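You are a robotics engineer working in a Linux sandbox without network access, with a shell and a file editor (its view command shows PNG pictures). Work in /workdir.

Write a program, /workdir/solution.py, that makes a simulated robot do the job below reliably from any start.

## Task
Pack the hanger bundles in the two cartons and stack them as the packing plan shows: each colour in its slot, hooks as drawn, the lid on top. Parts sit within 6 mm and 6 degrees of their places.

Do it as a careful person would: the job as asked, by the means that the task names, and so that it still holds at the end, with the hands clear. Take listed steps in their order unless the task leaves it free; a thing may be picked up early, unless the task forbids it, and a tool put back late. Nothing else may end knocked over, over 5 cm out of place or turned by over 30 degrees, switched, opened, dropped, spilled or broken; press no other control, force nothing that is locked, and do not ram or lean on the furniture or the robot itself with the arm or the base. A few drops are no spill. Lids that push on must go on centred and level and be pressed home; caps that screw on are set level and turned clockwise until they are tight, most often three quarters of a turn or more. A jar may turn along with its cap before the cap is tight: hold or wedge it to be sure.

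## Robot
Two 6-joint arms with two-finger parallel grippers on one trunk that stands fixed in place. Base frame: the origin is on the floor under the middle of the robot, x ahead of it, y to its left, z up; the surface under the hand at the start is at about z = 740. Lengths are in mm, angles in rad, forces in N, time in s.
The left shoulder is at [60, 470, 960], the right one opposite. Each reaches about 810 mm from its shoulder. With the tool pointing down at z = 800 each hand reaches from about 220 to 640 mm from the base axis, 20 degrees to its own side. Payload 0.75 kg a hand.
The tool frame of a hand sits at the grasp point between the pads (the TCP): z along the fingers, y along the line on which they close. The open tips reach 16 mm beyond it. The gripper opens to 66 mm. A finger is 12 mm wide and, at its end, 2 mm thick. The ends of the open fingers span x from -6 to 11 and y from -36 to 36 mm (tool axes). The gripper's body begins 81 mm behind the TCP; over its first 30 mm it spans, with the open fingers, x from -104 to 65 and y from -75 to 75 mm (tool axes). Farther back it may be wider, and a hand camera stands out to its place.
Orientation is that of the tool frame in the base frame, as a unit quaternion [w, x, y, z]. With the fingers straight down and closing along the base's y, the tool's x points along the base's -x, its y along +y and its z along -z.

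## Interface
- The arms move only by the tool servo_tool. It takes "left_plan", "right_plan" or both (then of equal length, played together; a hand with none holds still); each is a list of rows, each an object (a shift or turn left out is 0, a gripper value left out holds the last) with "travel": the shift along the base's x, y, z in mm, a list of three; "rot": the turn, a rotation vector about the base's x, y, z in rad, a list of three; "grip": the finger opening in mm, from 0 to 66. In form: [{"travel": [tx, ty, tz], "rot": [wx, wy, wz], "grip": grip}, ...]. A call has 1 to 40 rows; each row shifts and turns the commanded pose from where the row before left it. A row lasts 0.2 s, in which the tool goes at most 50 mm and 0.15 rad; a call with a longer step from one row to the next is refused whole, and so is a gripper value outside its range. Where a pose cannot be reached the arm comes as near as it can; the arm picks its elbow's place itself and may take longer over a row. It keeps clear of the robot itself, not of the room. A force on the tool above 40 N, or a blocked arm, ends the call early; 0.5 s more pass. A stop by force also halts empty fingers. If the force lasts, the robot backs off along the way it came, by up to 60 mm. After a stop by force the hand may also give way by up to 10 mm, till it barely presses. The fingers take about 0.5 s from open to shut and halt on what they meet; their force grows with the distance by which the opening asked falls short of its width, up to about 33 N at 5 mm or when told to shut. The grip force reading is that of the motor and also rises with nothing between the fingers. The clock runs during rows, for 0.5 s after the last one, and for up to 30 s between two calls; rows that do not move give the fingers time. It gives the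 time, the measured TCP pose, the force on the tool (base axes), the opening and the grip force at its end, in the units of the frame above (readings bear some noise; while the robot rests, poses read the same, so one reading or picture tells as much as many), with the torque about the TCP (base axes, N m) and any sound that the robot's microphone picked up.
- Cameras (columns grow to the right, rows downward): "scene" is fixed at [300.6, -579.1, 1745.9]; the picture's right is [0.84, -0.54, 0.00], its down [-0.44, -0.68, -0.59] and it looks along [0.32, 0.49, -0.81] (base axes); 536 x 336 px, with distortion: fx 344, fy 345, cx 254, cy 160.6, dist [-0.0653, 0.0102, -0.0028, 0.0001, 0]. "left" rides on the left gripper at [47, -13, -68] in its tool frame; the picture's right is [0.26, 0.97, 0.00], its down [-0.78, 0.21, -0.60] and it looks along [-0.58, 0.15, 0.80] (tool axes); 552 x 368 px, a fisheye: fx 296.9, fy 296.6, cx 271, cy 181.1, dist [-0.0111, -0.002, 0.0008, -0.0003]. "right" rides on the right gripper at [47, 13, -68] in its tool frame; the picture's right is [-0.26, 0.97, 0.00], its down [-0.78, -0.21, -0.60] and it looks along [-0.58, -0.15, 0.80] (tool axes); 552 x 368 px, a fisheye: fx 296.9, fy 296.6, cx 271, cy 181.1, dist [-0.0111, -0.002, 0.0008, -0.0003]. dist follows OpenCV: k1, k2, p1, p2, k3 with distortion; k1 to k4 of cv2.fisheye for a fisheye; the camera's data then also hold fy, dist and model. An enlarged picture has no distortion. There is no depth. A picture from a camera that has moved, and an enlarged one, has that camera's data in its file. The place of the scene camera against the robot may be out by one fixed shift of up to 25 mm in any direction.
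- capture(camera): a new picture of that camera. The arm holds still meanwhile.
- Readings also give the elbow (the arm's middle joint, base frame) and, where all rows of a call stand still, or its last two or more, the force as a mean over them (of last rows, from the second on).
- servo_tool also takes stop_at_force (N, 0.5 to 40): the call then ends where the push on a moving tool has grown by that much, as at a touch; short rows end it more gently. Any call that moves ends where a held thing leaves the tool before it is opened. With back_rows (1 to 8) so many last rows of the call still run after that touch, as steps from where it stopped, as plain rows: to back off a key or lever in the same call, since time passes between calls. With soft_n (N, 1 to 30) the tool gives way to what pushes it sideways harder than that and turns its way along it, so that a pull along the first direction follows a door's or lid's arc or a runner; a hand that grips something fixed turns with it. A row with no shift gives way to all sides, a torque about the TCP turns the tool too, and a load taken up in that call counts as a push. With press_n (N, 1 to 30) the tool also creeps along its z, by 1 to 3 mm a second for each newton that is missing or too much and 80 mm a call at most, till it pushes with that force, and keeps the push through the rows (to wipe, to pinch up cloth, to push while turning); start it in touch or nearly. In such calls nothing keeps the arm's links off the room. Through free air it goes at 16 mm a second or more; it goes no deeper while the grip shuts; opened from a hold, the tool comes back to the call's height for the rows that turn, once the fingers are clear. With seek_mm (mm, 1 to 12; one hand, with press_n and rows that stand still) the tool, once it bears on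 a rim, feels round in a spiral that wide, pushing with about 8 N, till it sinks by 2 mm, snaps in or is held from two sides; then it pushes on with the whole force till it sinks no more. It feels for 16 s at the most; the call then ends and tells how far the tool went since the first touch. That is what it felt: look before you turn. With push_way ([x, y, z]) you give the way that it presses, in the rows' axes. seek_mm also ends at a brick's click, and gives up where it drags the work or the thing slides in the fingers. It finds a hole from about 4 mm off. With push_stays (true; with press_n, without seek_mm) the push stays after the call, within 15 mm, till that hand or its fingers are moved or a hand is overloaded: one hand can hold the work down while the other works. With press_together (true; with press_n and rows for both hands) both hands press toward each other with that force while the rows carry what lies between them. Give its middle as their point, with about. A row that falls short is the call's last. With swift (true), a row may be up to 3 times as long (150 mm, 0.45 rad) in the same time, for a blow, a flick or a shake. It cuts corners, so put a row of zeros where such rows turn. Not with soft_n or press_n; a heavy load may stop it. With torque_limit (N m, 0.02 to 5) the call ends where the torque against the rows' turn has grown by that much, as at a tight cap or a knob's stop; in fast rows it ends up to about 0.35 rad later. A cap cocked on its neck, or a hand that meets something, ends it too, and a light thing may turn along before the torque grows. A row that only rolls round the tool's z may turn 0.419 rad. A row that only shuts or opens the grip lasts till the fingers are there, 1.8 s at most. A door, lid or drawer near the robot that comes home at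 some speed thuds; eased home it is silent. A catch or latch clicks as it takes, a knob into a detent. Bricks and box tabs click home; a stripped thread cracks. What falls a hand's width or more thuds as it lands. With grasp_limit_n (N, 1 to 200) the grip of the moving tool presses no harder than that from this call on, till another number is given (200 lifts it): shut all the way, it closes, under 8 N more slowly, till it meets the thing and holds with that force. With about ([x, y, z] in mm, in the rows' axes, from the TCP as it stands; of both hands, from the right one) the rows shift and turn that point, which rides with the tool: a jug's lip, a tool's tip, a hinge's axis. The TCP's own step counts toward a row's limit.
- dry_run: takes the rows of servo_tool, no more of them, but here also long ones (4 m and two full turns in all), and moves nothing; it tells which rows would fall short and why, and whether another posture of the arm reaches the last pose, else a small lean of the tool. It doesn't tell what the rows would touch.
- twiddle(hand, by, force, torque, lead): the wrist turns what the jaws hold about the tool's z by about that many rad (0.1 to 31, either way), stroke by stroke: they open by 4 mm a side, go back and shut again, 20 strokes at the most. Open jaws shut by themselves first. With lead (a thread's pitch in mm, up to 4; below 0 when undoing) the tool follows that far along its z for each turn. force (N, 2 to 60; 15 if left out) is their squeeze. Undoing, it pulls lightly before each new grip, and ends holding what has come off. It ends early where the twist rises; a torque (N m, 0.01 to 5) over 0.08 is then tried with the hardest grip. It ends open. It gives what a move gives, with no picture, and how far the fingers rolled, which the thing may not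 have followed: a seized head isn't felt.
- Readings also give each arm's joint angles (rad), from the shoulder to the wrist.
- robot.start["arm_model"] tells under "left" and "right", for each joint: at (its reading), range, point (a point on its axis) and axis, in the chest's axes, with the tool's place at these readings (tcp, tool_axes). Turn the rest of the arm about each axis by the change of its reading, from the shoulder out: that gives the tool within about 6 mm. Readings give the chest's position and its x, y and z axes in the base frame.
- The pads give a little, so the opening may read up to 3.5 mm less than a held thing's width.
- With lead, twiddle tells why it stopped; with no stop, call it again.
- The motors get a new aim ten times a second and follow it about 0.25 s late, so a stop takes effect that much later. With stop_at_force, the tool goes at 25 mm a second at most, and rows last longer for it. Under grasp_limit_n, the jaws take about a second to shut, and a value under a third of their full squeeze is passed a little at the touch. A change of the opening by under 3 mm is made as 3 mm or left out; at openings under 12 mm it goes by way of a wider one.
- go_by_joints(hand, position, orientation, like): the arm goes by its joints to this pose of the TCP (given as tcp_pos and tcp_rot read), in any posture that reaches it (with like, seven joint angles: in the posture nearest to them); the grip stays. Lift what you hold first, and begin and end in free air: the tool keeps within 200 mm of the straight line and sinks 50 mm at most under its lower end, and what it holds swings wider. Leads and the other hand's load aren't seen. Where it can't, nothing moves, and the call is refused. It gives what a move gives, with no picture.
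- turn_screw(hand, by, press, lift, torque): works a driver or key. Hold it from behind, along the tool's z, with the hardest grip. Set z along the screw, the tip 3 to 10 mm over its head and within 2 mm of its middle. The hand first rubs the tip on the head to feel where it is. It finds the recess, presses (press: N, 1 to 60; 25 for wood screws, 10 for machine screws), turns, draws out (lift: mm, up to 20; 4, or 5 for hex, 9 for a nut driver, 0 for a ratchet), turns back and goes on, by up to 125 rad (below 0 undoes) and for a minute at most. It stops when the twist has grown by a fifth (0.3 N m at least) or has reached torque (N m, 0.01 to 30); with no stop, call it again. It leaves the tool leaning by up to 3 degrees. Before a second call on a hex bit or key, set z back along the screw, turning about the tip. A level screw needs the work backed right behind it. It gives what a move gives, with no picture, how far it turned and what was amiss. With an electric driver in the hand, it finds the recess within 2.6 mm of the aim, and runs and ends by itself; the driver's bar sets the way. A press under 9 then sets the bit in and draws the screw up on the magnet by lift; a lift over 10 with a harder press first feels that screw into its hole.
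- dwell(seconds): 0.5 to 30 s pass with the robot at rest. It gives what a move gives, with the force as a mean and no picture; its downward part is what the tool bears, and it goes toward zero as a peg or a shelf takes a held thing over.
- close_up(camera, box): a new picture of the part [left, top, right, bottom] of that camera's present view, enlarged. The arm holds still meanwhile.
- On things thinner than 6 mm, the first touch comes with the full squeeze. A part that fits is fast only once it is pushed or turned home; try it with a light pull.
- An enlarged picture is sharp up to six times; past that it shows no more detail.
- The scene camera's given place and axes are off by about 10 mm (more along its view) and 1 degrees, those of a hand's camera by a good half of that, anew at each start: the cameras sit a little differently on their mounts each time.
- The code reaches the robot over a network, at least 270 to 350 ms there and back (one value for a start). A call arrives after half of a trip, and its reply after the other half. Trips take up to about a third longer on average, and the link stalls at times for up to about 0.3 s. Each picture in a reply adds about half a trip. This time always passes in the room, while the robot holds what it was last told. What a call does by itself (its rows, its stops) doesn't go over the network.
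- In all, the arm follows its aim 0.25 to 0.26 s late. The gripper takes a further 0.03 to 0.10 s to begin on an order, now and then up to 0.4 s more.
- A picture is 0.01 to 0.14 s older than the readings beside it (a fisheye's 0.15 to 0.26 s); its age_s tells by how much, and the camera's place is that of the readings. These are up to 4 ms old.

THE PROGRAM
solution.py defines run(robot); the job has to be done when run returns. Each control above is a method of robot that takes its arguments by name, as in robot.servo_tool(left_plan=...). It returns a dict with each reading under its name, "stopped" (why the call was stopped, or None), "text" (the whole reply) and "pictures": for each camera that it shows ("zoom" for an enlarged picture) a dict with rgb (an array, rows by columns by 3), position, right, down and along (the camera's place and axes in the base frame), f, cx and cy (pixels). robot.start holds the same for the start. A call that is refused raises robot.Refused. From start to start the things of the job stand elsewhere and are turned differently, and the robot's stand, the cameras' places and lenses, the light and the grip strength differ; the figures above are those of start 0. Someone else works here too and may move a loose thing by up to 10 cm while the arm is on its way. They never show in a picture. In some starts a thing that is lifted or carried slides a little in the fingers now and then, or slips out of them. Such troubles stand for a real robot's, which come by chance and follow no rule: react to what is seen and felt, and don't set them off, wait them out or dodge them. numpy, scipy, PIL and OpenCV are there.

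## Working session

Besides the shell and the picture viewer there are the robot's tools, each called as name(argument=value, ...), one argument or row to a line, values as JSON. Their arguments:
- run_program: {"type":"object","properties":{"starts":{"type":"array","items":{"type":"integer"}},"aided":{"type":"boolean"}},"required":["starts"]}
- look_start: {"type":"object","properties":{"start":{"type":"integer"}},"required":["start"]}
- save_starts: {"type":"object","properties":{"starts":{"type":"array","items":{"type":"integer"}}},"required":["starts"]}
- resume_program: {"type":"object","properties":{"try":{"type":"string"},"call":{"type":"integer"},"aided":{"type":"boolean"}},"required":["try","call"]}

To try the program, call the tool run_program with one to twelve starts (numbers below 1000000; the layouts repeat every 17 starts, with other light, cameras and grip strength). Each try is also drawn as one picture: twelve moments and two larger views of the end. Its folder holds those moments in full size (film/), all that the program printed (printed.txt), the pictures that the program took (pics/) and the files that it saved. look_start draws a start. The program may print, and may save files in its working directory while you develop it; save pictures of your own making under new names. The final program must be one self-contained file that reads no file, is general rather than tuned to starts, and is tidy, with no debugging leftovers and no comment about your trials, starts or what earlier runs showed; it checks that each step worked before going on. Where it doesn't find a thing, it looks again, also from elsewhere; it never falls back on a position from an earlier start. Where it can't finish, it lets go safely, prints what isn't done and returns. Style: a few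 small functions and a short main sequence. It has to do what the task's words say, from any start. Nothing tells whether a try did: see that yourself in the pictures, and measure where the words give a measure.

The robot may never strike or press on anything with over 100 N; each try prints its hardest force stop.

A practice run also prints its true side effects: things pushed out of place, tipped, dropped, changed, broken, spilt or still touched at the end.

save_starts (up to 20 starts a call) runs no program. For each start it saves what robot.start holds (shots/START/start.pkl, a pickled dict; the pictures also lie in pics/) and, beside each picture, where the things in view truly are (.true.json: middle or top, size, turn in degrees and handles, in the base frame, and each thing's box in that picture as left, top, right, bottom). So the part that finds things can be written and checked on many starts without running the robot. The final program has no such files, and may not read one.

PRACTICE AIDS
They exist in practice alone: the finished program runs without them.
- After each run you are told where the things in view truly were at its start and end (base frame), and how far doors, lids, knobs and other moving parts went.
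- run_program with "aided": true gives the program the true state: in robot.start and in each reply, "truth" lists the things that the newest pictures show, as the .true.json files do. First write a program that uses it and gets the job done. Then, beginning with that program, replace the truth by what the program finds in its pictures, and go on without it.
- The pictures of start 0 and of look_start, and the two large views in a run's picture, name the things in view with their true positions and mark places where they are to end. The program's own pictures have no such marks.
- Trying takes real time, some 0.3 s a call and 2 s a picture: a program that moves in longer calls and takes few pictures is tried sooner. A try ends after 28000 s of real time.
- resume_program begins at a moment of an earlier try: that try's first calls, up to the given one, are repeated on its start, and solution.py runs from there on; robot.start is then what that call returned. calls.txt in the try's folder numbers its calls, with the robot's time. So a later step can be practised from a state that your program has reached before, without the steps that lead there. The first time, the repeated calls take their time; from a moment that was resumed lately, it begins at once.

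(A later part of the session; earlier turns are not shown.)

View /workdir/v/a.png

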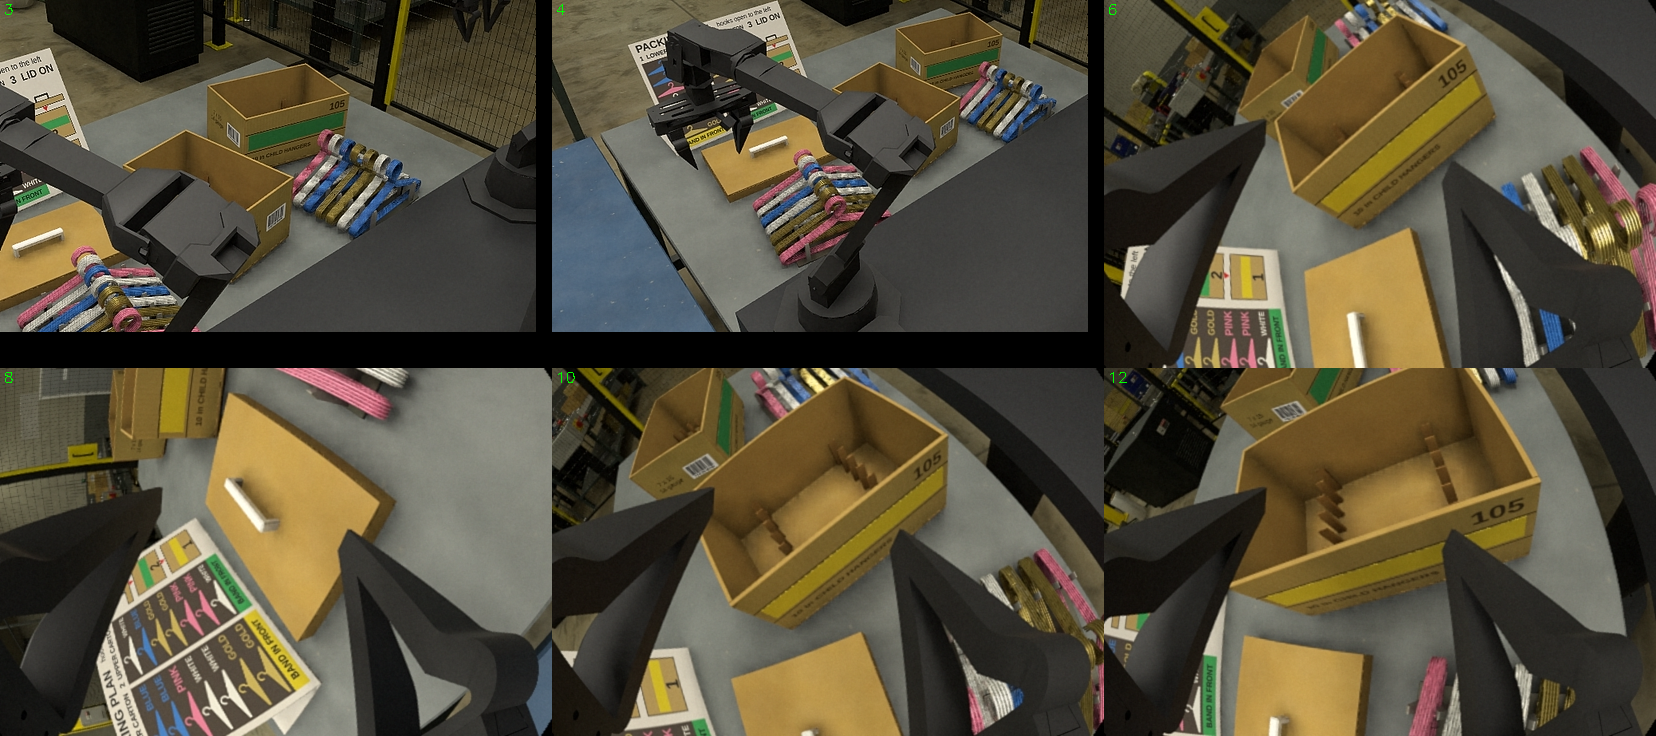

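```bash
cd /workdir && wc -l src/*.py && cat src/10_geometry.py src/20_arm.py
```

```text
  144 src/10_geometry.py
  171 src/20_arm.py
  154 src/30_shapes.py
  163 src/40_vision.py
  104 src/50_survey.py
   59 src/55_finding.py
  256 src/60_planning.py
   65 src/65_reading.py
  288 src/70_scene.py
  221 src/80_job.py
 1625 total
"""Pack the hanger bundles into two cartons, stack the cartons and put the lid on."""
from collections import Counter, defaultdict
from contextlib import suppress
from itertools import islice

import cv2
import numpy as np
from scipy.sparse.csgraph import dijkstra
from scipy.spatial.transform import Rotation

# ------------------------------------------------------------------ geometry

X, Y, Z, RX, RY, RZ = range(6)
DEG = np.pi / 180
RANDOM = np.random.default_rng(0)


class Trouble(Exception):
    """A step that could not be done."""


def move(axis, value):
    """Shift along or turn about one axis, as 4x4 matrices."""
    value = np.asarray(value, float)
    T = np.zeros(value.shape + (4, 4)) + np.eye(4)
    if axis < RX:
        T[..., axis, 3] = value
    else:
        i, j = (axis + 1) % 3, (axis + 2) % 3
        T[..., i, i] = T[..., j, j] = np.cos(value)
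        T[..., j, i], T[..., i, j] = np.sin(value), -np.sin(value)
    return T


def pose(x=0, y=0, z=0, yaw=0):
    return move(X, x) @ move(Y, y) @ move(Z, z) @ move(RZ, yaw)


def frame(position, axes):
    T = np.eye(4)
    T[:3, :3], T[:3, 3] = Rotation.from_matrix(axes).as_matrix(), position
    return T


def inv(T):
    return np.linalg.inv(T)


def exp(twist):
    """Pose of a shift and a rotation vector."""
    twist = np.asarray(twist, float)
    T = np.zeros(twist.shape[:-1] + (4, 4)) + np.eye(4)
    T[..., :3, :3] = Rotation.from_rotvec(twist[..., 3:]).as_matrix()
    T[..., :3, 3] = twist[..., :3]
    return T


def log(T):
    return np.concatenate([T[..., :3, 3], Rotation.from_matrix(T[..., :3, :3]).as_rotvec()], -1)


def adjoint(T):
    """Carries twists from a frame into its parent."""
    A = np.zeros(T.shape[:-2] + (6, 6))
    A[..., :3, :3] = A[..., 3:, 3:] = T[..., :3, :3]
    A[..., :3, 3:] = np.cross(T[..., :3, 3:], T[..., :3, :3], axis=-2)
    return A


def carried(T, cov):
    """The covariance of a twist, carried from a frame into its parent."""
    return adjoint(T) @ cov @ np.swapaxes(adjoint(T), -1, -2)


def apply(T, points):
    return np.asarray(points) @ np.swapaxes(T[..., :3, :3], -1, -2) + T[..., None, :3, 3]


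def norm(v):
    return np.linalg.norm(v, axis=-1)


def wrap(angle):
    return (angle + np.pi) % (2 * np.pi) - np.pi


def yaw_of(T):
    return np.arctan2(T[..., 1, 0], T[..., 0, 0])


def spread(x, y, z, rx, ry, rz):
    """Covariance of a twist from standard deviations in mm and degrees."""
    return np.diag(np.array([x, y, z, rx * DEG, ry * DEG, rz * DEG]) ** 2)


def between(A, B, step=12):
    """Poses on the straight way from A to B."""
    shift, turn = B[:3, 3] - A[:3, 3], log(inv(A) @ B)[3:]
    share = np.linspace(0, 1, 2 + int(max(norm(shift), 250 * norm(turn)) / step))[:, None]
    T = A @ exp(np.c_[0 * share * shift, share * turn])
    T[:, :3, 3] += share * shift
    return T


def raised(T, height):
    return move(Z, height) @ T


def grid(xs, ys, zs):
    return np.stack(np.meshgrid(xs, ys, zs), -1).reshape(-1, 3)


def box(x, y, z):
    """The matrix that maps the cube from -1 to 1 on the box with these ranges."""
    T = np.diag([*abs(np.diff([x, y, z])[:, 0]) / 2, 1])
    T[:3, 3] = np.mean([x, y, z], 1)
    return T


def half_sizes(boxes):
    return np.linalg.norm(boxes[..., :3, :3], axis=-2)


def grown(boxes, margin):
    return boxes * np.insert(1 + margin / half_sizes(boxes), 3, 1, -1)[..., None, :]


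def surface(boxes, step):
    """A grid of points on the faces of boxes."""
    points = []
    for T in boxes:
        grid = np.stack(np.meshgrid(*[np.linspace(-1, 1, 2 + int(2 * h / step)) for h in half_sizes(T)]), -1)
        points.append(apply(T, grid[abs(grid).max(-1) == 1]))
    return np.vstack(points)


def gaps(points, boxes):
    """How far points lie outside the nearest of the boxes."""
    flat = np.vstack([points.reshape(-1, 3).T, np.ones(points.size // 3)]).astype(np.float32)
    halves = half_sizes(boxes)[..., None].astype(np.float32)
    least = np.full(flat.shape[1], np.inf, np.float32)
    for rows, half in zip(inv(boxes)[:, :3].astype(np.float32) * halves, halves):
        least = np.minimum(least, (abs(rows @ flat) - half).max(0))
    return least.reshape(points.shape[:-1])


# ---------------------------------------------------------------------- arms

LINK_AXES = (X, Y, Z, RX, RY, RZ, RY, X, Z, RY, Z, RZ, RY, RZ, Z)
LINK_DOUBT = np.array([6, 6, 6, *np.full(2, .4 * DEG), *np.full(2, .6 * DEG), .5, .7, .6 * DEG, .7,
                       *np.full(3, 2.5 * DEG), .3])
JOINTS = [5, 6, 9, 11, 12, 13]
LOWEST = np.array([-170, -95, 32, -170, 17, -170]) * DEG
HIGHEST = np.array([170, 66, 160, 170, 120, 170]) * DEG
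MASSES = ((1, 6, (40, 0, 204), .79), (2, 9, (0, 0, 105), .32), (3, 9, (0, 0, 252), .41),
          (4, 12, (0, 0, 47), .115), (5, 14, (-12, 0, -107), .85))  # joint, link, place, kg
SOFTNESS = np.array([0, .2, .09, .5, .4, .5]) * DEG / 1000  # rad per N mm
UPPER_ARM = [box((-35, 75), (-45, 45), (-30, 330))]
FOREARM = [box((-28, 28), (-40, 40), (-30, 320))]
HAND = [box((-30, 30), (-35, 35), (-215, -111)), box((-25, 25), (-75, 75), (-111, -81)),
        box((25, 65), (-25, 25), (-111, -81)), box((38, 58), (-25, 25), (-81, -66)),
        box((-104, -25), (-25, 25), (-135, -83))]
FINGERS = [box((-6, 11), (-22, 22), (-5, 16)), box((-15, 17), (-33, 33), (-30, -5)),
           box((-23, 25), (-44, 44), (-81, -30))]


class Arm:
    """One arm: its calibrated kinematics and moves that make up for sag and friction."""
    jitter = spread(.4, .4, .4, .07, .07, .07)  # of its camera from one move to the next

    def __init__(self, robot, name):
        self.robot, self.name, self.other = robot, name, None
        self.side = 1 if name == 'left' else -1
        self.links = np.array([60, 470 * self.side, 960, 0, 0, 0, 0, 59.55, 300, 0, 300, 0, 0, 0, 199.75])
        self.error = np.zeros(21)  # of the 15 links and of the camera's mount
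        self.doubt = np.diag(np.r_[LINK_DOUBT, 6, 5, 6, np.full(3, .4 * DEG)] ** -2.)
        self.read(robot.start)
        self.aim = self.q - self.sag(self.q)
        self.stated_mount = inv(self.tool()) @ stated_pose(robot.start['pictures'][name])

    def frames(self, q, true=True):
        values = np.zeros(np.shape(q)[:-1] + (15,)) + self.links + self.error[:15] * true
        values[..., JOINTS] += q
        frames = [np.eye(4)]
        for k, axis in enumerate(LINK_AXES):
            frames.append(frames[-1] @ move(axis, values[..., k]))
        return np.stack(frames[1:], -3)

    def tool(self, q=None, true=True):
        return self.frames(self.q if q is None else q, true)[..., -1, :, :]

    def pose(self):
        return self.tool()

    def boxes(self):
        frames = self.frames(self.q)
        return np.vstack([frames[6] @ UPPER_ARM, frames[9] @ FOREARM, frames[14] @ (HAND + FINGERS)])

    def mount(self):
        return self.stated_mount @ exp(self.error[15:])

    def camera(self, q):
        """The camera's pose, and the twists by which each error moves it."""
        frames = self.frames(q)
        camera = frames[..., -1, :, :] @ self.mount()
        twists = np.swapaxes(adjoint(frames), -1, -2)[..., range(15), LINK_AXES, :]
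        return camera, np.concatenate([np.swapaxes(twists, -1, -2), adjoint(camera)], -1)

    def solve(self, T, true=True):
        """Joint angles for tool poses."""
        v = self.links + self.error[:15] * true
        T = inv(pose(*v[:3]) @ move(RX, v[3]) @ move(RY, v[4])) @ T
        wrist = T[..., :3, 3] - v[14] * T[..., :3, 2]
        upper, crank, fore = np.hypot(v[7], v[8]), np.arctan2(v[7], v[8]), v[10]
        bend = np.arccos(np.clip((norm(wrist) ** 2 - upper ** 2 - fore ** 2) / (2 * upper * fore), -1, 1))
        waist = np.arctan2(wrist[..., 1], wrist[..., 0])
        shoulder = (np.arctan2(norm(wrist[..., :2]), wrist[..., 2]) - crank
                    - np.arctan2(fore * np.sin(bend), upper + fore * np.cos(bend)))
        M = move(RY, -shoulder - bend - crank) @ move(RZ, -waist) @ T
        q = np.stack([waist, shoulder, bend + crank, np.arctan2(M[..., 1, 2], M[..., 0, 2]),
                      np.arccos(np.clip(M[..., 2, 2], -1, 1)), np.arctan2(M[..., 2, 1], -M[..., 2, 0])], -1)
        return wrap(q - v[JOINTS])

    def sag(self, q):
        """How far the arm's weight turns each joint."""
        frames, torque = self.frames(q, False), np.zeros(np.shape(q))
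        for last, link, place, mass in MASSES:
            centre = apply(frames[..., link, :, :], [place])[..., 0, :]
            for j, k in enumerate(JOINTS[:last + 1]):
                moment = np.cross(centre - frames[..., k, :3, 3], [0, 0, -9.81 * mass])
                torque[..., j] += (moment * frames[..., k, :3, LINK_AXES[k] - RX]).sum(-1)
        return torque * SOFTNESS

    def read(self, reply):
        turn = Rotation.from_quat(np.roll(reply[self.name + '_tcp_rot'], -1)).as_matrix()
        self.q = self.solve(frame(reply[self.name + '_tcp_pos'], turn), False)
        self.width = reply[self.name + '_width']

    def play(self, rows, **options):
        for i in range(0, len(rows), 40):
            reply = self.robot.servo_tool(**{self.name + '_plan': rows[i:i + 40]}, **options)
            self.read(reply)
            self.other.read(reply)
            if reply['stopped']:
                self.aim = self.q - self.sag(self.q)
                return reply['stopped']

    def follow(self, path, speed=42, grip=None, rest=0):
        """Go through joint waypoints at about that many mm a row."""
        path = self.paced(np.vstack([self.q, path]), speed)
        sag = self.sag(path)
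        friction = np.array([.14, .3, .42, .12, .21, .18]) * DEG + np.outer(.58 * abs(sag[:, 1]), np.eye(6)[1])
        lead, aims = self.aim - path[0] + sag[0], [self.aim]
        for i in range(1, len(path)):
            lead = np.clip(lead + 6 * (path[i] - path[i - 1]), -friction[i], friction[i])
            aims.append(path[i] - sag[i] + lead)
        tools = self.tool(np.array(aims), False)
        rows = []
        for A, B in zip(tools, tools[1:]):
            travel, turn = B[:3, 3] - A[:3, 3], log(B @ inv(A))[3:]
            parts = int(max(norm(travel) / 49.5, norm(turn) / .148)) + 1
            rows += [{'travel': (travel / parts).tolist(), 'rot': (turn / parts).tolist()}] * parts
        if grip is not None:
            rows[0] = dict(rows[0], grip=float(grip))
        stopped = self.play(rows + [{}] * rest)
        if stopped:
            raise Trouble(f'the {self.name} arm was stopped: {stopped}')
        self.aim = aims[-1] + .7 * (self.q - path[-1])

    def paced(self, path, speed):
        """One waypoint a row, slower at the start, at corners and at the end."""
        parts = 2 + int(abs(np.diff(path, axis=0)).max() / .03)
        fine = np.vstack([np.linspace(a, b, parts) for a, b in zip(path, path[1:])])
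        tools = self.tool(fine)
        steps = log(inv(tools[:-1]) @ tools[1:])
        cost = np.maximum(np.maximum(norm(steps[:, :3]), 310 * norm(steps[:, 3:])),
                          220 * abs(np.diff(fine, axis=0)).max(1))
        ways = np.diff(path, axis=0) / (norm(np.diff(path, axis=0))[:, None] + 1e-9)
        cost[parts - 1::parts] += speed * np.minimum(norm(np.diff(ways, axis=0)), 1)
        way = np.r_[0, np.cumsum(cost + 1e-9)]
        count = int(way[-1] / speed + 1.8) + (way[-1] > 2 * speed)
        pace = np.minimum(np.minimum(np.arange(count), np.arange(count)[::-1]) + .7, 2)
        marks = np.r_[0, np.cumsum(pace)] * way[-1] / pace.sum()
        return np.array([np.interp(marks, way, joint) for joint in fine.T]).T

    def go(self, *tools, speed=25, **options):
        """Go straight from one tool pose to the next."""
        path = self.solve(np.vstack([between(A, B)[1:] for A, B in zip((self.tool(), *tools), tools)]))
        if not within_reach(path, 6 * DEG).all():
            raise Trouble(f'the {self.name} arm cannot reach')
        self.follow(path, speed, **options)

    def settle(self, T, slack, hold=np.eye(4), points=((0, 0, 0),)):
        """Correct until points in a frame on the tool are within that many mm, along its axes, of their places."""
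        for _ in range(5):
            if (abs(apply(inv(T @ hold) @ self.tool() @ hold, points) - points) < slack).all():
                return
            self.go(T)

    def grip(self, width, **options):
        self.play([{'grip': float(width)}], **options)


def within_reach(q, spare=0):
    return ((q > LOWEST - spare) & (q < HIGHEST + spare / 2)).all(-1)


def strain(q):
    """Grows towards the joints' limits."""
    room = np.minimum(q - LOWEST, HIGHEST - q) / (np.array([20, 15, 22, 25, 20, 25]) * DEG)
    return np.where(within_reach(q), 2 * (np.clip(1 - room, 0, 1) ** 2).sum(-1), np.inf)


def stated_pose(picture):
    return frame(picture['position'], np.array([picture['right'], picture['down'], picture['along']]).T)
```

```bash
cd /workdir && cat src/30_shapes.py src/40_vision.py
```

```text
# -------------------------------------------------------------------- shapes

TABLE, TURNS = 740, (0, np.pi)
ORANGE, WARM, LIGHT, BLUE, PINK, YELLOW, GOLD, WHITE, OWN = range(9)  # picture channels
COLOURS = {'blue': BLUE, 'pink': PINK, 'gold': GOLD, 'white': WHITE}
TINTS = {'blue': (.43, .06, -.2), 'pink': (-.24, .33, -.05), 'gold': (-.41, -.16, .34), 'white': (-.07, -.05, .06),
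         'yellow': (-.68, -.31, .65), 'green': (.06, -.72, .32)}  # in the channels BLUE, PINK and YELLOW
CARTON_HIGH, NESTED, LID_SEAT = 152, 144, 130  # heights over a carton's foot
FLOOR, TOOTH_TIPS, SLOT_PITCH = 13, 66, 24.4
RACK_FLOOR, RACK_TIPS, RACK_PITCH = 4, 52, 29
RACK_SLOTS = pose(0, np.arange(-3, 4) * RACK_PITCH, RACK_FLOOR)
CARD_LEAN = move(RX, -30 * DEG)
FINGER = np.array([  # z, least x, most x, inner y, outer y of a shut finger
    (16, -1.5, 8.35, 0, 2), (-20, -14.4, 15.7, 3.6, 17.6), (-34, -21, 23, 3.6, 24),
    (-50, -23, 25, 3.6, 29), (-81, -22, 22, 3.6, 29)])


def edge(a, b, inward, channel, bloom=.35, step=6, trim=3, radius=0):
    """Points on a straight edge: place, direction, the side that is higher in a channel, bloom in px, radius."""
    a, b = np.array(a, float), np.array(b, float)
    along = (b - a) / norm(b - a)
    points = np.linspace(a + trim * along, b - trim * along, max(2, int(norm(b - a) / step)))
    return np.c_[points, np.tile([*along, *inward, channel, bloom, radius], (len(points), 1))]


def outline(half, wide, z, inward, channel, *style):
    """The four edges of a level rectangle; inward gives (towards the middle, up)."""
    edges = []
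    for s in (-1, 1):
        edges.append(edge((-half, s * wide, z), (half, s * wide, z), (0, -s * inward[0], inward[1]), channel, *style))
        edges.append(edge((s * half, -wide, z), (s * half, wide, z), (-s * inward[0], 0, inward[1]), channel, *style))
    return edges


def pointing(x, y, z, heading, tilt=0, roll=0):
    """A tool pose that points down, tilted towards a heading; angles in degrees."""
    return pose(x, y, z, heading * DEG) @ move(RY, -tilt * DEG) @ move(RX, roll * DEG) @ np.diag([-1, 1, -1, 1])


def pinch(x, y, z, heading, tilt, depth, roll=0):
    """The tool pose at which the fingertips are that deep beyond a point."""
    return pointing(x, y, z, heading, tilt, roll) @ pose(-3.4, 0, depth - 16)


class Shape:
    """Edges to look for in pictures, boxes that hide them, and a hull to keep clear of."""

    def __init__(self, edges, boxes=(), hull=(), colours=-1, trust=.62):
        self.trust = trust  # the share of the edges that a view must show
        self.edges, self.boxes, self.hull = np.vstack(edges), np.reshape(boxes, (-1, 4, 4)), np.reshape(hull, (-1, 4, 4))
        self.colours = np.broadcast_to(colours, len(self.boxes))

    def placed(self, T, colour=LIGHT):
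        """The shape in a parent frame, with its own colour known."""
        edges = self.edges.copy()
        edges[:, :9] = (edges[:, :9].reshape(-1, 3) @ T[:3, :3].T).reshape(-1, 9)
        edges[:, :3] += T[:3, 3]
        edges[edges[:, 9] == OWN, 9] = colour
        return Shape([edges], T @ self.boxes, T @ self.hull, np.where(self.colours == OWN, colour, self.colours))

    def held_by(self, grasps, thick, openings, back, feet, give):
        """Add (tool pose, effort) pairs, the width when held, the openings on the way in, at the end of it and
        to let go, the run-up, the points that must go in first, and how it gives in the grip (tool axes)."""
        self.grasps, self.effort = (np.array(column) for column in zip(*grasps))
        self.squared, self.thick, self.back, self.give = self.grasps, thick, move(Z, -back), give
        self.wide, self.snug, self.loose = openings
        self.points, self.feet = surface(self.hull, 26), grid(*[(-half, half) for half in feet], 0)
        return self


def joined(shapes):
    return Shape([s.edges for s in shapes], np.vstack([s.boxes for s in shapes]), (), np.hstack([s.colours for s in shapes]))


def carton_shape():
    a, b, h, wall = 137.5, 90.65, CARTON_HIGH, 2.8
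    edges = outline(a, b, h, (1, 0), ORANGE, .9) + outline(a - wall, b - wall, h, (-1, 0), ORANGE, .8)
    edges += outline(a, b, 7.5, (0, 1), WARM)
    edges += [edge((s * a, t * b, 7.5), (s * a, t * b, h), (-s, -t, 0), WARM, step=10) for s in (-1, 1) for t in (-1, 1)]
    boxes = [box((-a, a), (s * b, s * (b - wall)), (7.5, h)) for s in (-1, 1)]
    boxes += [box((s * a, s * (a - wall)), (-b, b), (7.5, h)) for s in (-1, 1)]
    grasps = [(pose(yaw=side * np.pi / 2) @ pinch(along, out - 1, h, heading, tilt, 32), (tilt / 35) ** 2 + abs(along) / 35)
              for side, (half, out) in enumerate([(a, b), (b, a)] * 2) for along in (0, half - 48, 48 - half)
              for heading in (0, 180) for tilt in (0, 18, 32, 45, 55)]
    shape = Shape(edges, boxes + [box((-a, a), (-b, b), (7.5, FLOOR))], box((-139, 139), (-92, 92), (0, h)), WARM)
    return shape.held_by(grasps, 4.3, (30, 30, 26), 65, (a, b), spread(2, .8, 2.5, 2, 2.5, .8))


def lid_shape():
    a, b, h = 145, 98, 25.3
    boxes = [box((-a, a), (-b, b), (0, h)), box((-50, 50), (-7, 7), (h, 50))]
    rolls = (0, 10, -10, 18, -18, 25, -25)
    grasps = [(pinch(0, 0, 50, heading, tilt, 16, roll), (tilt / 40) ** 2 + (roll / 12) ** 2)
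              for heading in (0, 180) for tilt in (0, 20, 35, 47) for roll in rolls]
    edges = outline(a, b, h, (1, 0), ORANGE, .1, 4)
    shadow = box((-a, a), (-b, b), (-30, 0))
    shape = Shape(edges, boxes + [shadow], boxes).held_by(grasps, 14, (36, 36, 33), 50, (a, b), spread(2, 1, 2.5, 7, 2.5, 1))
    shape.squared = shape.grasps[::len(rolls)].repeat(len(rolls), 0)  # the handle may square up with the pads
    return shape


def bundle_shape():
    half = [(0, 74), (12, 65.7), (119, 26.8), (124.6, 19), (123.5, 10.5), (116, 5.5), (0, 5.5)]
    hook = [(19 * np.cos(a), 105.5 + 19 * np.sin(a)) for a in np.linspace(-15, 195, 8) * DEG]
    edges, boxes = [], []
    for line in (half, np.multiply(half, (-1, 1)), [(0, 74), (0, 84.5)], hook):
        for (x0, z0), (x1, z1) in zip(line, line[1:]):
            T, length = pose(x0, 0, z0) @ move(RY, np.arctan2(z0 - z1, x1 - x0)), np.hypot(x1 - x0, z1 - z0)
            wires = [edge((0, 6.8 * s, 1.8 * t), (length, 6.8 * s, 1.8 * t), (0, -s, -t), OWN, 0, 6, 2, 1.1)
                     for s in (-1, 1) for t in (-1, 1)]
            edges.append(Shape(wires).placed(T, OWN).edges)
            boxes.append(T @ box((-.5, length + .5), (-7.9, 7.9), (-2.9, 2.9)))
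    for x, z, radius, way in ((0, 105.5, 21.7, 1), (0, 105.5, 21.7, -1), (116, 15.5, 11.8, -1), (-116, 15.5, 11.8, 1)):
        edges.append(edge((x, -8, z), (x, 8, z), (way, 0, 0), OWN, 0, 3, 1.2, radius))
    hull = [box((-130, 130), (-8.5, 8.5), (0, 66)), box((-26, 26), (-8.5, 8.5), (66, 127))]
    grasps = [(pinch(0, 0, 105, heading, tilt, 2), (tilt / 35) ** 2 + (tilt / 48) ** 8)
              for heading in (0, 180) for tilt in (0, 10, 20, 28, 35, 41, 46, 51)]
    return Shape(edges, boxes, hull, OWN, .35).held_by(grasps, 14.5, (27, 20, 22), 60, (78, 0), spread(2.5, .5, 3.5, 3, 5, 1.5))


def rack_shape():
    teeth = [box((x - 6, x + 6), (y - 2, y + 2), (0, RACK_TIPS)) for x in (-78, 78) for y in (np.arange(8) - 3.5) * RACK_PITCH]
    return Shape([np.zeros((0, 12))], teeth, box((-92, 92), (-112, 112), (0, RACK_TIPS)), trust=.33)


def card_shape():
    def rectangle(left, right, low, high, s):
        return [edge((x, 0, low), (x, 0, high), (t * s, 0, 0), WHITE, 0, 9) for x, t in ((left, 1), (right, -1))] + [
            edge((left, 0, z), (right, 0, z), (0, 0, t * s), WHITE, 0, 9) for z, t in ((low, 1), (high, -1))]

    edges = rectangle(-211, 211, 0, 303, 1) + rectangle(-202, -62.5, 10, 249, -1) + rectangle(-53.5, 86, 10, 249, -1)
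    edges += rectangle(103, 196, 32, 98, -1) + rectangle(103, 196, 110, 176, -1)
    sheet = Shape(edges, box((-211, 211), (0, 2), (0, 303)), box((-215, 215), (-2, 110), (0, 305)))
    return sheet.placed(CARD_LEAN)


def fingers_shape(width):
    edges = []
    for s in (-1, 1):
        (z0, lo0, hi0, in0, out0), (z1, lo1, hi1, in1, out1) = FINGER[:2] + np.array([0, 0, 0, 1, 1]) * width / 2
        edges.append(edge((hi0, s * out0, z0), (hi1, s * out1, z1), (1, s, 0), LIGHT, 0, 2))
        edges.append(edge((lo0, s * in0, z0), (lo1, s * in1, z1), (-1, -s, 0), LIGHT, 0, 2))
        edges.append(edge((lo0, s * in0, z0), (hi0, s * in0, z0), (0, -s, 1), LIGHT, 0, 1, 1.5))
    return Shape(edges)


def finger_corners(width, s):
    return np.array([[(x, s * (y + width / 2), z) for x in (lo, hi) for y in (inner, outer)]
                     for z, lo, hi, inner, outer in FINGER])


CARTON, LID, BUNDLE, RACK, CARD = carton_shape(), lid_shape(), bundle_shape(), rack_shape(), card_shape()


# -------------------------------------------------------------------- vision

class View:
    """One picture, with the eye that took it."""

    def __init__(self, picture, eye):
        self.picture, self.eye, self.q = picture, eye, eye.q
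        self.rgb = cv2.GaussianBlur(picture['rgb'].astype(np.float32), (0, 0), .7)
        self.rgb /= np.percentile(self.rgb[..., 0], 90)
        r, g, b = np.moveaxis(self.rgb, 2, 0)
        self.channels = np.dstack([r - .6 * b, (r - b) / (r + b + .1), self.rgb.max(2), (b - r) / (r + b + .1),
                                   (r + b - 2 * g) / (r + g + .1), (g - b) / (g + b + .1), 2 * g - r - b, self.rgb.min(2)])
        self.covered = np.zeros(r.shape, np.uint8)
        self.covered[:3] = self.covered[-3:] = self.covered[:, :3] = self.covered[:, -3:] = 1

    def cover_fingers(self):
        for s in (-1, 1):
            corners = apply(inv(self.eye.mount()), finger_corners(self.eye.width, s))
            for a, b in zip(corners, corners[1:]):
                pixels = self.project(np.linspace(a, b, 4).reshape(-1, 3))
                cv2.fillConvexPoly(self.covered, cv2.convexHull(pixels.round().astype(np.int32)), 1)
        self.covered = cv2.dilate(self.covered, np.ones((5, 5)))

    def pose(self):
        return self.eye.camera(self.q)[0]

    def project(self, points):
        """Pixels of points in the camera's frame."""
        c, k = self.picture, self.picture.get('dist')
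        x, y, z = np.moveaxis(points, -1, 0)
        if c.get('model') == 'fisheye':
            r = np.hypot(x, y) + 1e-9
            t = np.arctan2(r, z)
            scale = t * np.polyval([*k[::-1], 1], np.minimum(t * t, 3)) / r
            x, y = x * scale, y * scale
        else:
            x, y = np.clip([x, y] / np.maximum(z, 1), -1.5, 1.5)
            if k is not None:
                rr = x * x + y * y
                scale = 1 + rr * (k[0] + rr * (k[1] + rr * k[4]))
                x, y = (x * scale + 2 * k[2] * x * y + k[3] * (rr + 2 * x * x),
                        y * scale + 2 * k[3] * x * y + k[2] * (rr + 2 * y * y))
        return np.stack([c['f'] * x + c['cx'], c.get('fy', c['f']) * y + c['cy']], -1)

    def at(self, image, pixels):
        """Nearest values of an image."""
        u = np.clip(pixels + .5, 0, np.array(self.covered.shape[::-1]) - 1).astype(int)
        return image[u[..., 1], u[..., 0]]

    def covers(self, points):
        """Which points of the camera's frame are outside the picture or behind the fingers."""
        return (points[:, 2] < 10) | (self.at(self.covered, self.project(points)) > 0)

    def tints(self, points):
        """The names of the colours at those points of the camera's frame that the picture shows."""
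        values = self.at(self.channels, self.project(points[~self.covers(points)]))[:, None, BLUE:GOLD]
        return np.array(list(TINTS))[norm(values - list(TINTS.values())).argmin(1)]


def hits(points, boxes):
    """How far before each point of the camera's frame its line of sight enters each box; nan if it doesn't."""
    back, inner = inv(boxes).astype(np.float32), (1 - .3 / half_sizes(boxes))[..., None].astype(np.float32)
    rays = back[:, :3, :3] @ points.T.astype(np.float32) + 1e-12
    near, far = ((s * inner - back[:, :3, 3:]) / rays for s in (-1, 1))
    enter, leave = np.minimum(near, far).max(1), np.maximum(near, far).min(1)
    return np.where((enter < leave) & (leave > 0), (1 - enter) * norm(points), np.nan)


def trace(view, edges, T):
    """Pixels of edge points, their normals, and how far a twist of T moves them along these."""
    points = apply(T, edges[:, :3])
    pixels = view.project(points)
    slope = (view.project(points[:, None] + .01 * T[:3, :3].T) - pixels[:, None]) / .01
    normals = np.einsum('ni,nij->nj', edges[:, 3:6], slope) @ [[0, 1], [-1, 0]]
    normals /= norm(normals)[:, None] + 1e-9
    push = np.einsum('nij,nj->ni', slope, normals)
    side = np.where((push * edges[:, 6:9]).sum(1) < 0, -1, 1)[:, None]
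    normals, push = normals * side, push * side
    return pixels - normals * edges[:, 10:11], normals, np.c_[push, np.cross(edges[:, :3], push)]


def nearest_steps(view, edges, pixels, normals, reach):
    """How far along each normal the picture steps up; nan where it doesn't."""
    s = np.arange(-reach - 1, reach + 1.1, .5)
    line = (pixels[:, None] + s[:, None] * normals[:, None]).astype(np.float32)
    each = np.arange(len(edges))
    values = cv2.remap(view.channels, line, None, cv2.INTER_LINEAR)[each, :, edges[:, 9].astype(int)]
    rise = values[:, 2:] - values[:, :-2]
    a, b, c = rise[:, :-2], rise[:, 1:-1], rise[:, 2:]
    worth = ((b >= a) & (b > c) & (b > .02)) * np.minimum(b, .12) * np.exp(-(s[2:-2] / reach) ** 2)
    best = each, worth.argmax(1)
    found = s[2:-2][best[1]] + .25 * (a - c)[best] / ((a - 2 * b + c)[best] - 1e-9)
    return np.where(worth[best] > 0, found, np.nan)


class Fit:
    """A shape laid on the edges of a view: its pose in the camera's frame and how well it is known."""

    def __init__(self, view, shape, guess, cov, screens=()):
        self.view, self.shape, self.guess, self.screens = view, shape, guess, np.reshape(screens, (-1, 4, 4))
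        self.pose, self.prior, self.count, self.share = guess, np.linalg.inv(cov), 0, 0
        self.look()
        if len(self.edges) < 16:
            return
        moves = trace(view, self.edges, guess)[2]
        doubt = np.sqrt(np.percentile(np.einsum('ni,ij,nj->n', moves, cov, moves), 75))
        starts = self.likely_twists(cov, doubt) if doubt > 2.5 else [np.zeros(6)]
        tries = [self.refine(twist, (7, 5, 3)) for twist in starts]
        twist = max(tries, key=lambda t: t[1].sum() - t[0] @ self.prior @ t[0] / 2)[0]
        self.pose = guess @ exp(twist)
        self.look()
        if len(self.edges) >= 16:
            twist, met, self.weight, self.pull = self.refine(twist, (3, 2, 2))
            ways = [met[abs(self.edges[:, 3:6]).argmax(1) == axis] for axis in (X, Y)]
            self.pose, self.count = guess @ exp(twist), met.sum()
            self.share = min([met.mean()] + [way.mean() + .15 for way in ways if len(way) >= 12])

    def look(self):
        """Keep the edge points that can be seen."""
        edges = self.shape.edges.copy()
        sides = np.cross(edges[:, :3] - inv(self.pose)[:3, 3], edges[:, 3:6])
        sides *= (np.sign((sides * edges[:, 6:9]).sum(1)) / norm(sides))[:, None]
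        edges[:, :3] -= sides * edges[:, 11:]
        self.edges = edges[self.shows(edges[:, :3] - 1.3 * sides * (edges[:, 11:] > 0), edges[:, 9])]

    def shows(self, points, colours):
        """Which points are in plain view, with nothing of that colour behind them."""
        points = apply(self.pose, points)
        seen = ~self.view.covers(points)
        before = hits(points[seen], np.vstack([self.pose @ self.shape.boxes, self.screens]))
        alike = np.r_[self.shape.colours, [WARM] * len(self.screens)][:, None] == colours[seen]
        seen[seen] = ~((before > 2) | alike & (before < np.inf)).any(0)
        return seen

    def likely_twists(self, cov, doubt):
        view, edges = self.view, self.edges[::1 + len(self.edges) // 90]
        normals, each = trace(view, edges, self.guess)[1], np.arange(len(edges))
        soft = cv2.GaussianBlur(view.channels, (0, 0), np.clip(doubt / 8, 1, 2.5))
        rises = np.stack([cv2.Sobel(soft, -1, 1, 0), cv2.Sobel(soft, -1, 0, 1)], -1) / 8
        twists, kept = np.zeros((1, 6)), []
        for scale, count in ((1.3, 1500), (.3, 800), (.12, 500)):
            twists = twists[np.arange(count) % len(twists)] + RANDOM.multivariate_normal(np.zeros(6), cov * scale ** 2, count)
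            pixels = view.project(apply(self.guess @ exp(twists), edges[:, :3]))
            rise = (view.at(rises, pixels)[:, each, edges[:, 9].astype(int)] * normals).sum(-1)
            order = np.argsort(-np.clip(rise, -.01, .025).sum(1))[:40]
            twists, pixels = twists[order], pixels[order]
        for i in range(len(twists)):
            if all(abs(((pixels[i] - pixels[j]) * normals).sum(1)).mean() > 2.5 for j in kept):
                kept.append(i)
        return twists[kept[:4]]

    def refine(self, twist, reaches):
        for reach in reaches:
            pixels, normals, moves = trace(self.view, self.edges, self.guess @ exp(twist))
            gaps = np.nan_to_num(nearest_steps(self.view, self.edges, pixels, normals, reach), nan=99)
            for _ in range(3):
                weights = (1 + (gaps / (.35 * reach)) ** 2) ** -2 / (.6 * reach) ** 2
                weight = moves.T @ (moves * weights[:, None])
                change = np.linalg.solve(weight + self.prior, moves.T @ (weights * gaps) - self.prior @ twist)
                twist, gaps = twist + change, gaps - moves @ change
        return twist, abs(gaps) < .9, weight, self.prior @ twist
```

```bash
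cd /workdir && cat src/50_survey.py src/55_finding.py
```

```text
# ------------------------------------------------- calibration and placement

class SceneCamera:
    name, q, jitter = 'scene', np.zeros(6), spread(.4, .4, 2.5, .01, .01, .03)

    def __init__(self, picture):
        self.stated, self.error = stated_pose(picture), np.zeros(6)
        self.doubt = np.linalg.inv(spread(18, 18, 22, 1.2, 1.2, 1.2))

    def camera(self, q):
        T = np.broadcast_to(self.stated @ exp(self.error), np.shape(q)[:-1] + (4, 4))
        return T, adjoint(T)


class Place:
    """Where a thing stands between two disturbances."""

    def __init__(self, T, cov):
        self.first, self.doubt, self.error = T, np.linalg.inv(cov), np.zeros(6)

    def pose(self):
        return self.first @ exp(self.error)

    def again(self, cov):
        """A new place about here, as high and as level as this one was first taken to be."""
        return Place(self.first @ exp(self.error * [1, 1, 0, 0, 0, 1]), cov)


class Survey:
    """Finds the errors of arms and cameras and the places of things from all sightings together."""

    def __init__(self, eyes):
        self.sightings = {eye: [] for eye in eyes}
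        self.solve()

    def expect(self, view, place):
        """Pose of a place in a view's frame, and its covariance."""
        camera, twists = view.eye.camera(view.q)
        T = place.pose()
        moves, span = -adjoint(inv(T)) @ twists, self.spans[view.eye]
        if place in self.spans:
            moves, span = np.c_[moves, np.eye(6)], np.r_[span, self.spans[place]]
        cov = moves @ self.cov[np.ix_(span, span)] @ moves.T
        cov += carried(inv(T) @ camera, view.eye.jitter) + (0 if place in self.spans else inv(place.doubt))
        return inv(camera) @ T, cov

    def add(self, fit, place):
        """Note a sighting of a place, or (with None) of the eye's own fingers."""
        jitter = carried(inv(fit.pose), fit.view.eye.jitter) * (.2 if place is None else 1)
        scale = min(1, 150 / fit.count)
        blur = scale * inv(np.eye(6) + scale * fit.weight @ jitter)
        self.sightings[fit.view.eye].append((fit.view.q, place, inv(fit.pose), blur @ fit.weight, blur @ fit.pull))
        self.solve()

    def vagueness(self, place, points):
        """The largest standard deviation of points at a place, given the calibration."""
        span = self.spans.get(place)
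        covs = carried(pose(*-points.T), inv(place.doubt if span is None else self.weight[np.ix_(span, span)]))
        return np.linalg.eigvalsh(covs[:, :3, :3]).max() ** .5

    def forget(self, place):
        for sightings in self.sightings.values():
            sightings[:] = [sighting for sighting in sightings if sighting[1] is not place]

    def solve(self):
        places = (sighting[1] for sightings in self.sightings.values() for sighting in sightings if sighting[1])
        unknowns = list(dict.fromkeys([*self.sightings, *places]))
        ends = np.cumsum([len(unknown.error) for unknown in unknowns])
        self.spans = {unknown: np.arange(end - len(unknown.error), end) for unknown, end in zip(unknowns, ends)}
        for _ in range(2):
            H, g = np.zeros((ends[-1], ends[-1])), np.zeros(ends[-1])
            for unknown, span in self.spans.items():
                H[np.ix_(span, span)], g[span] = unknown.doubt, unknown.doubt @ unknown.error
            for eye in self.sightings:
                if self.sightings[eye]:
                    self.gather(eye, H, g)
            self.weight, self.cov = H, inv(H)
            for unknown, span in self.spans.items():
                unknown.error = unknown.error - self.cov[span] @ g

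    def gather(self, eye, H, g):
        q, places, back, weights, pulls = zip(*self.sightings[eye])
        cameras, twists = eye.camera(np.array(q))
        T = np.array([place.pose() if place else camera @ inv(eye.mount()) for place, camera in zip(places, cameras)])
        misses, slopes = log(np.array(back) @ inv(cameras) @ T), -adjoint(inv(T)) @ twists
        for place, miss, moves, weight, pull in zip(places, misses, slopes, weights, pulls):
            if place:
                moves, span = np.c_[moves, np.eye(6)], np.r_[self.spans[eye], self.spans[place]]
            else:
                moves, span = moves[:, 15:], self.spans[eye][15:]
            trust = 1 / (1 + miss @ weight @ miss / 30)
            H[np.ix_(span, span)] += trust * moves.T @ weight @ moves
            g[span] += trust * moves.T @ (weight @ miss - pull)


def sight_fingers(survey, view):
    """Find where the camera sits on its hand."""
    arm, span = view.eye, survey.spans[view.eye][15:]
    cov = carried(arm.mount(), survey.cov[np.ix_(span, span)] + .2 * arm.jitter)
    fit = Fit(view, fingers_shape(arm.width), inv(arm.mount()), cov)
    if fit.share > .6:
        survey.add(fit, None)


# ------------------------------------------------------------------- finding

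CELL, BORDER = 5, 56
GROUND = np.moveaxis(np.mgrid[-30:1330:CELL, -930:930:CELL], 0, -1)
YAWS = np.arange(36) * np.pi / 36
CREST = np.array([(s * x, 0, z) for s in (-1, 1) for x, z in [(8, 125), (17, 118), *((x, 73 - .364 * x) for x in range(30, 125, 13))]])


class Search:
    """Tries shapes at every yaw and place on the table in one view."""

    def __init__(self, view):
        self.view, self.layers = view, {}
        self.picture = cv2.GaussianBlur(view.channels, (0, 0), .8)
        self.picture[view.covered > 0] = np.nan

    def shifted(self, cell, channel):
        """What the view shows at that many cells from each place."""
        x, y, level = cell
        if level not in self.layers:
            points = np.dstack([GROUND, np.full(GROUND.shape[:2], TABLE + level * CELL)])
            pixels = self.view.project(apply(inv(self.view.pose()), points))
            self.layers[level] = np.moveaxis(self.view.at(self.picture, pixels), 2, 0).copy()
        return self.layers[level][channel, BORDER + x:x - BORDER, BORDER + y:y - BORDER]

    def scores(self, pairs, channels, full, yaws=YAWS):
        """How much higher the view is at the first point of each pair than at the second."""
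        cells = np.round(apply(pose(yaw=yaws)[:, None], pairs) / CELL).astype(int)
        return np.array([sum(np.nan_to_num(np.clip(self.shifted(a, c) - self.shifted(b, c), -full, full), copy=False)
                             for (a, b), c in zip(turned, channels)) for turned in cells]) / (full * len(pairs))

    def places(self, shape, height):
        """The likeliest poses of a carton, the lid or the card that high over the table."""
        edges, yaws = shape.placed(pose(z=height)).edges[::len(shape.edges) // 80], YAWS - np.pi * (shape is CARD)
        ways = edges[:, 6:9] / norm(edges[:, 6:9])[:, None]
        pairs = edges[:, None, :3] + [[4], [-7]] * ways[:, None]
        return (raised(T, height) for T in peaks(self.scores(pairs, edges[:, 9].astype(int), .15, yaws), yaws, .15))

    def racks(self):
        """The likeliest poses of a row of seven bundles."""
        pairs = [(p, p + (0, aside, 0)) for p in CREST for aside in (-20, 20)]
        pairs += [((s * 118, 0, 24), (s * x, 0, 11)) for s in (-1, 1) for x in (140, 145, 150, 155)]
        pairs = np.add(pairs, (0, 0, RACK_FLOOR))
        single = np.max([self.scores(pairs, [c] * len(pairs), .25) for c in COLOURS.values()], 0)
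        slots = np.round(apply(pose(yaw=YAWS), RACK_SLOTS[:, :3, 3])[..., :2] / CELL).astype(int)
        rows = [sum(np.roll(layer, -cell, (0, 1)) for cell in cells) / 7 for layer, cells in zip(single, slots)]
        return peaks(np.array(rows), YAWS, .4)


def peaks(scores, yaws, least):
    """The best poses that lie well apart."""
    for _ in range(8):
        k, i, j = np.unravel_index(scores.argmax(), scores.shape)
        if scores[k, i, j] < least:
            return
        yield pose(*GROUND[BORDER + i, BORDER + j], TABLE, yaws[k])
        scores[np.arange(k - 3, k + 4) % len(yaws), max(i - 4, 0):i + 5, max(j - 4, 0):j + 5] = -1
```

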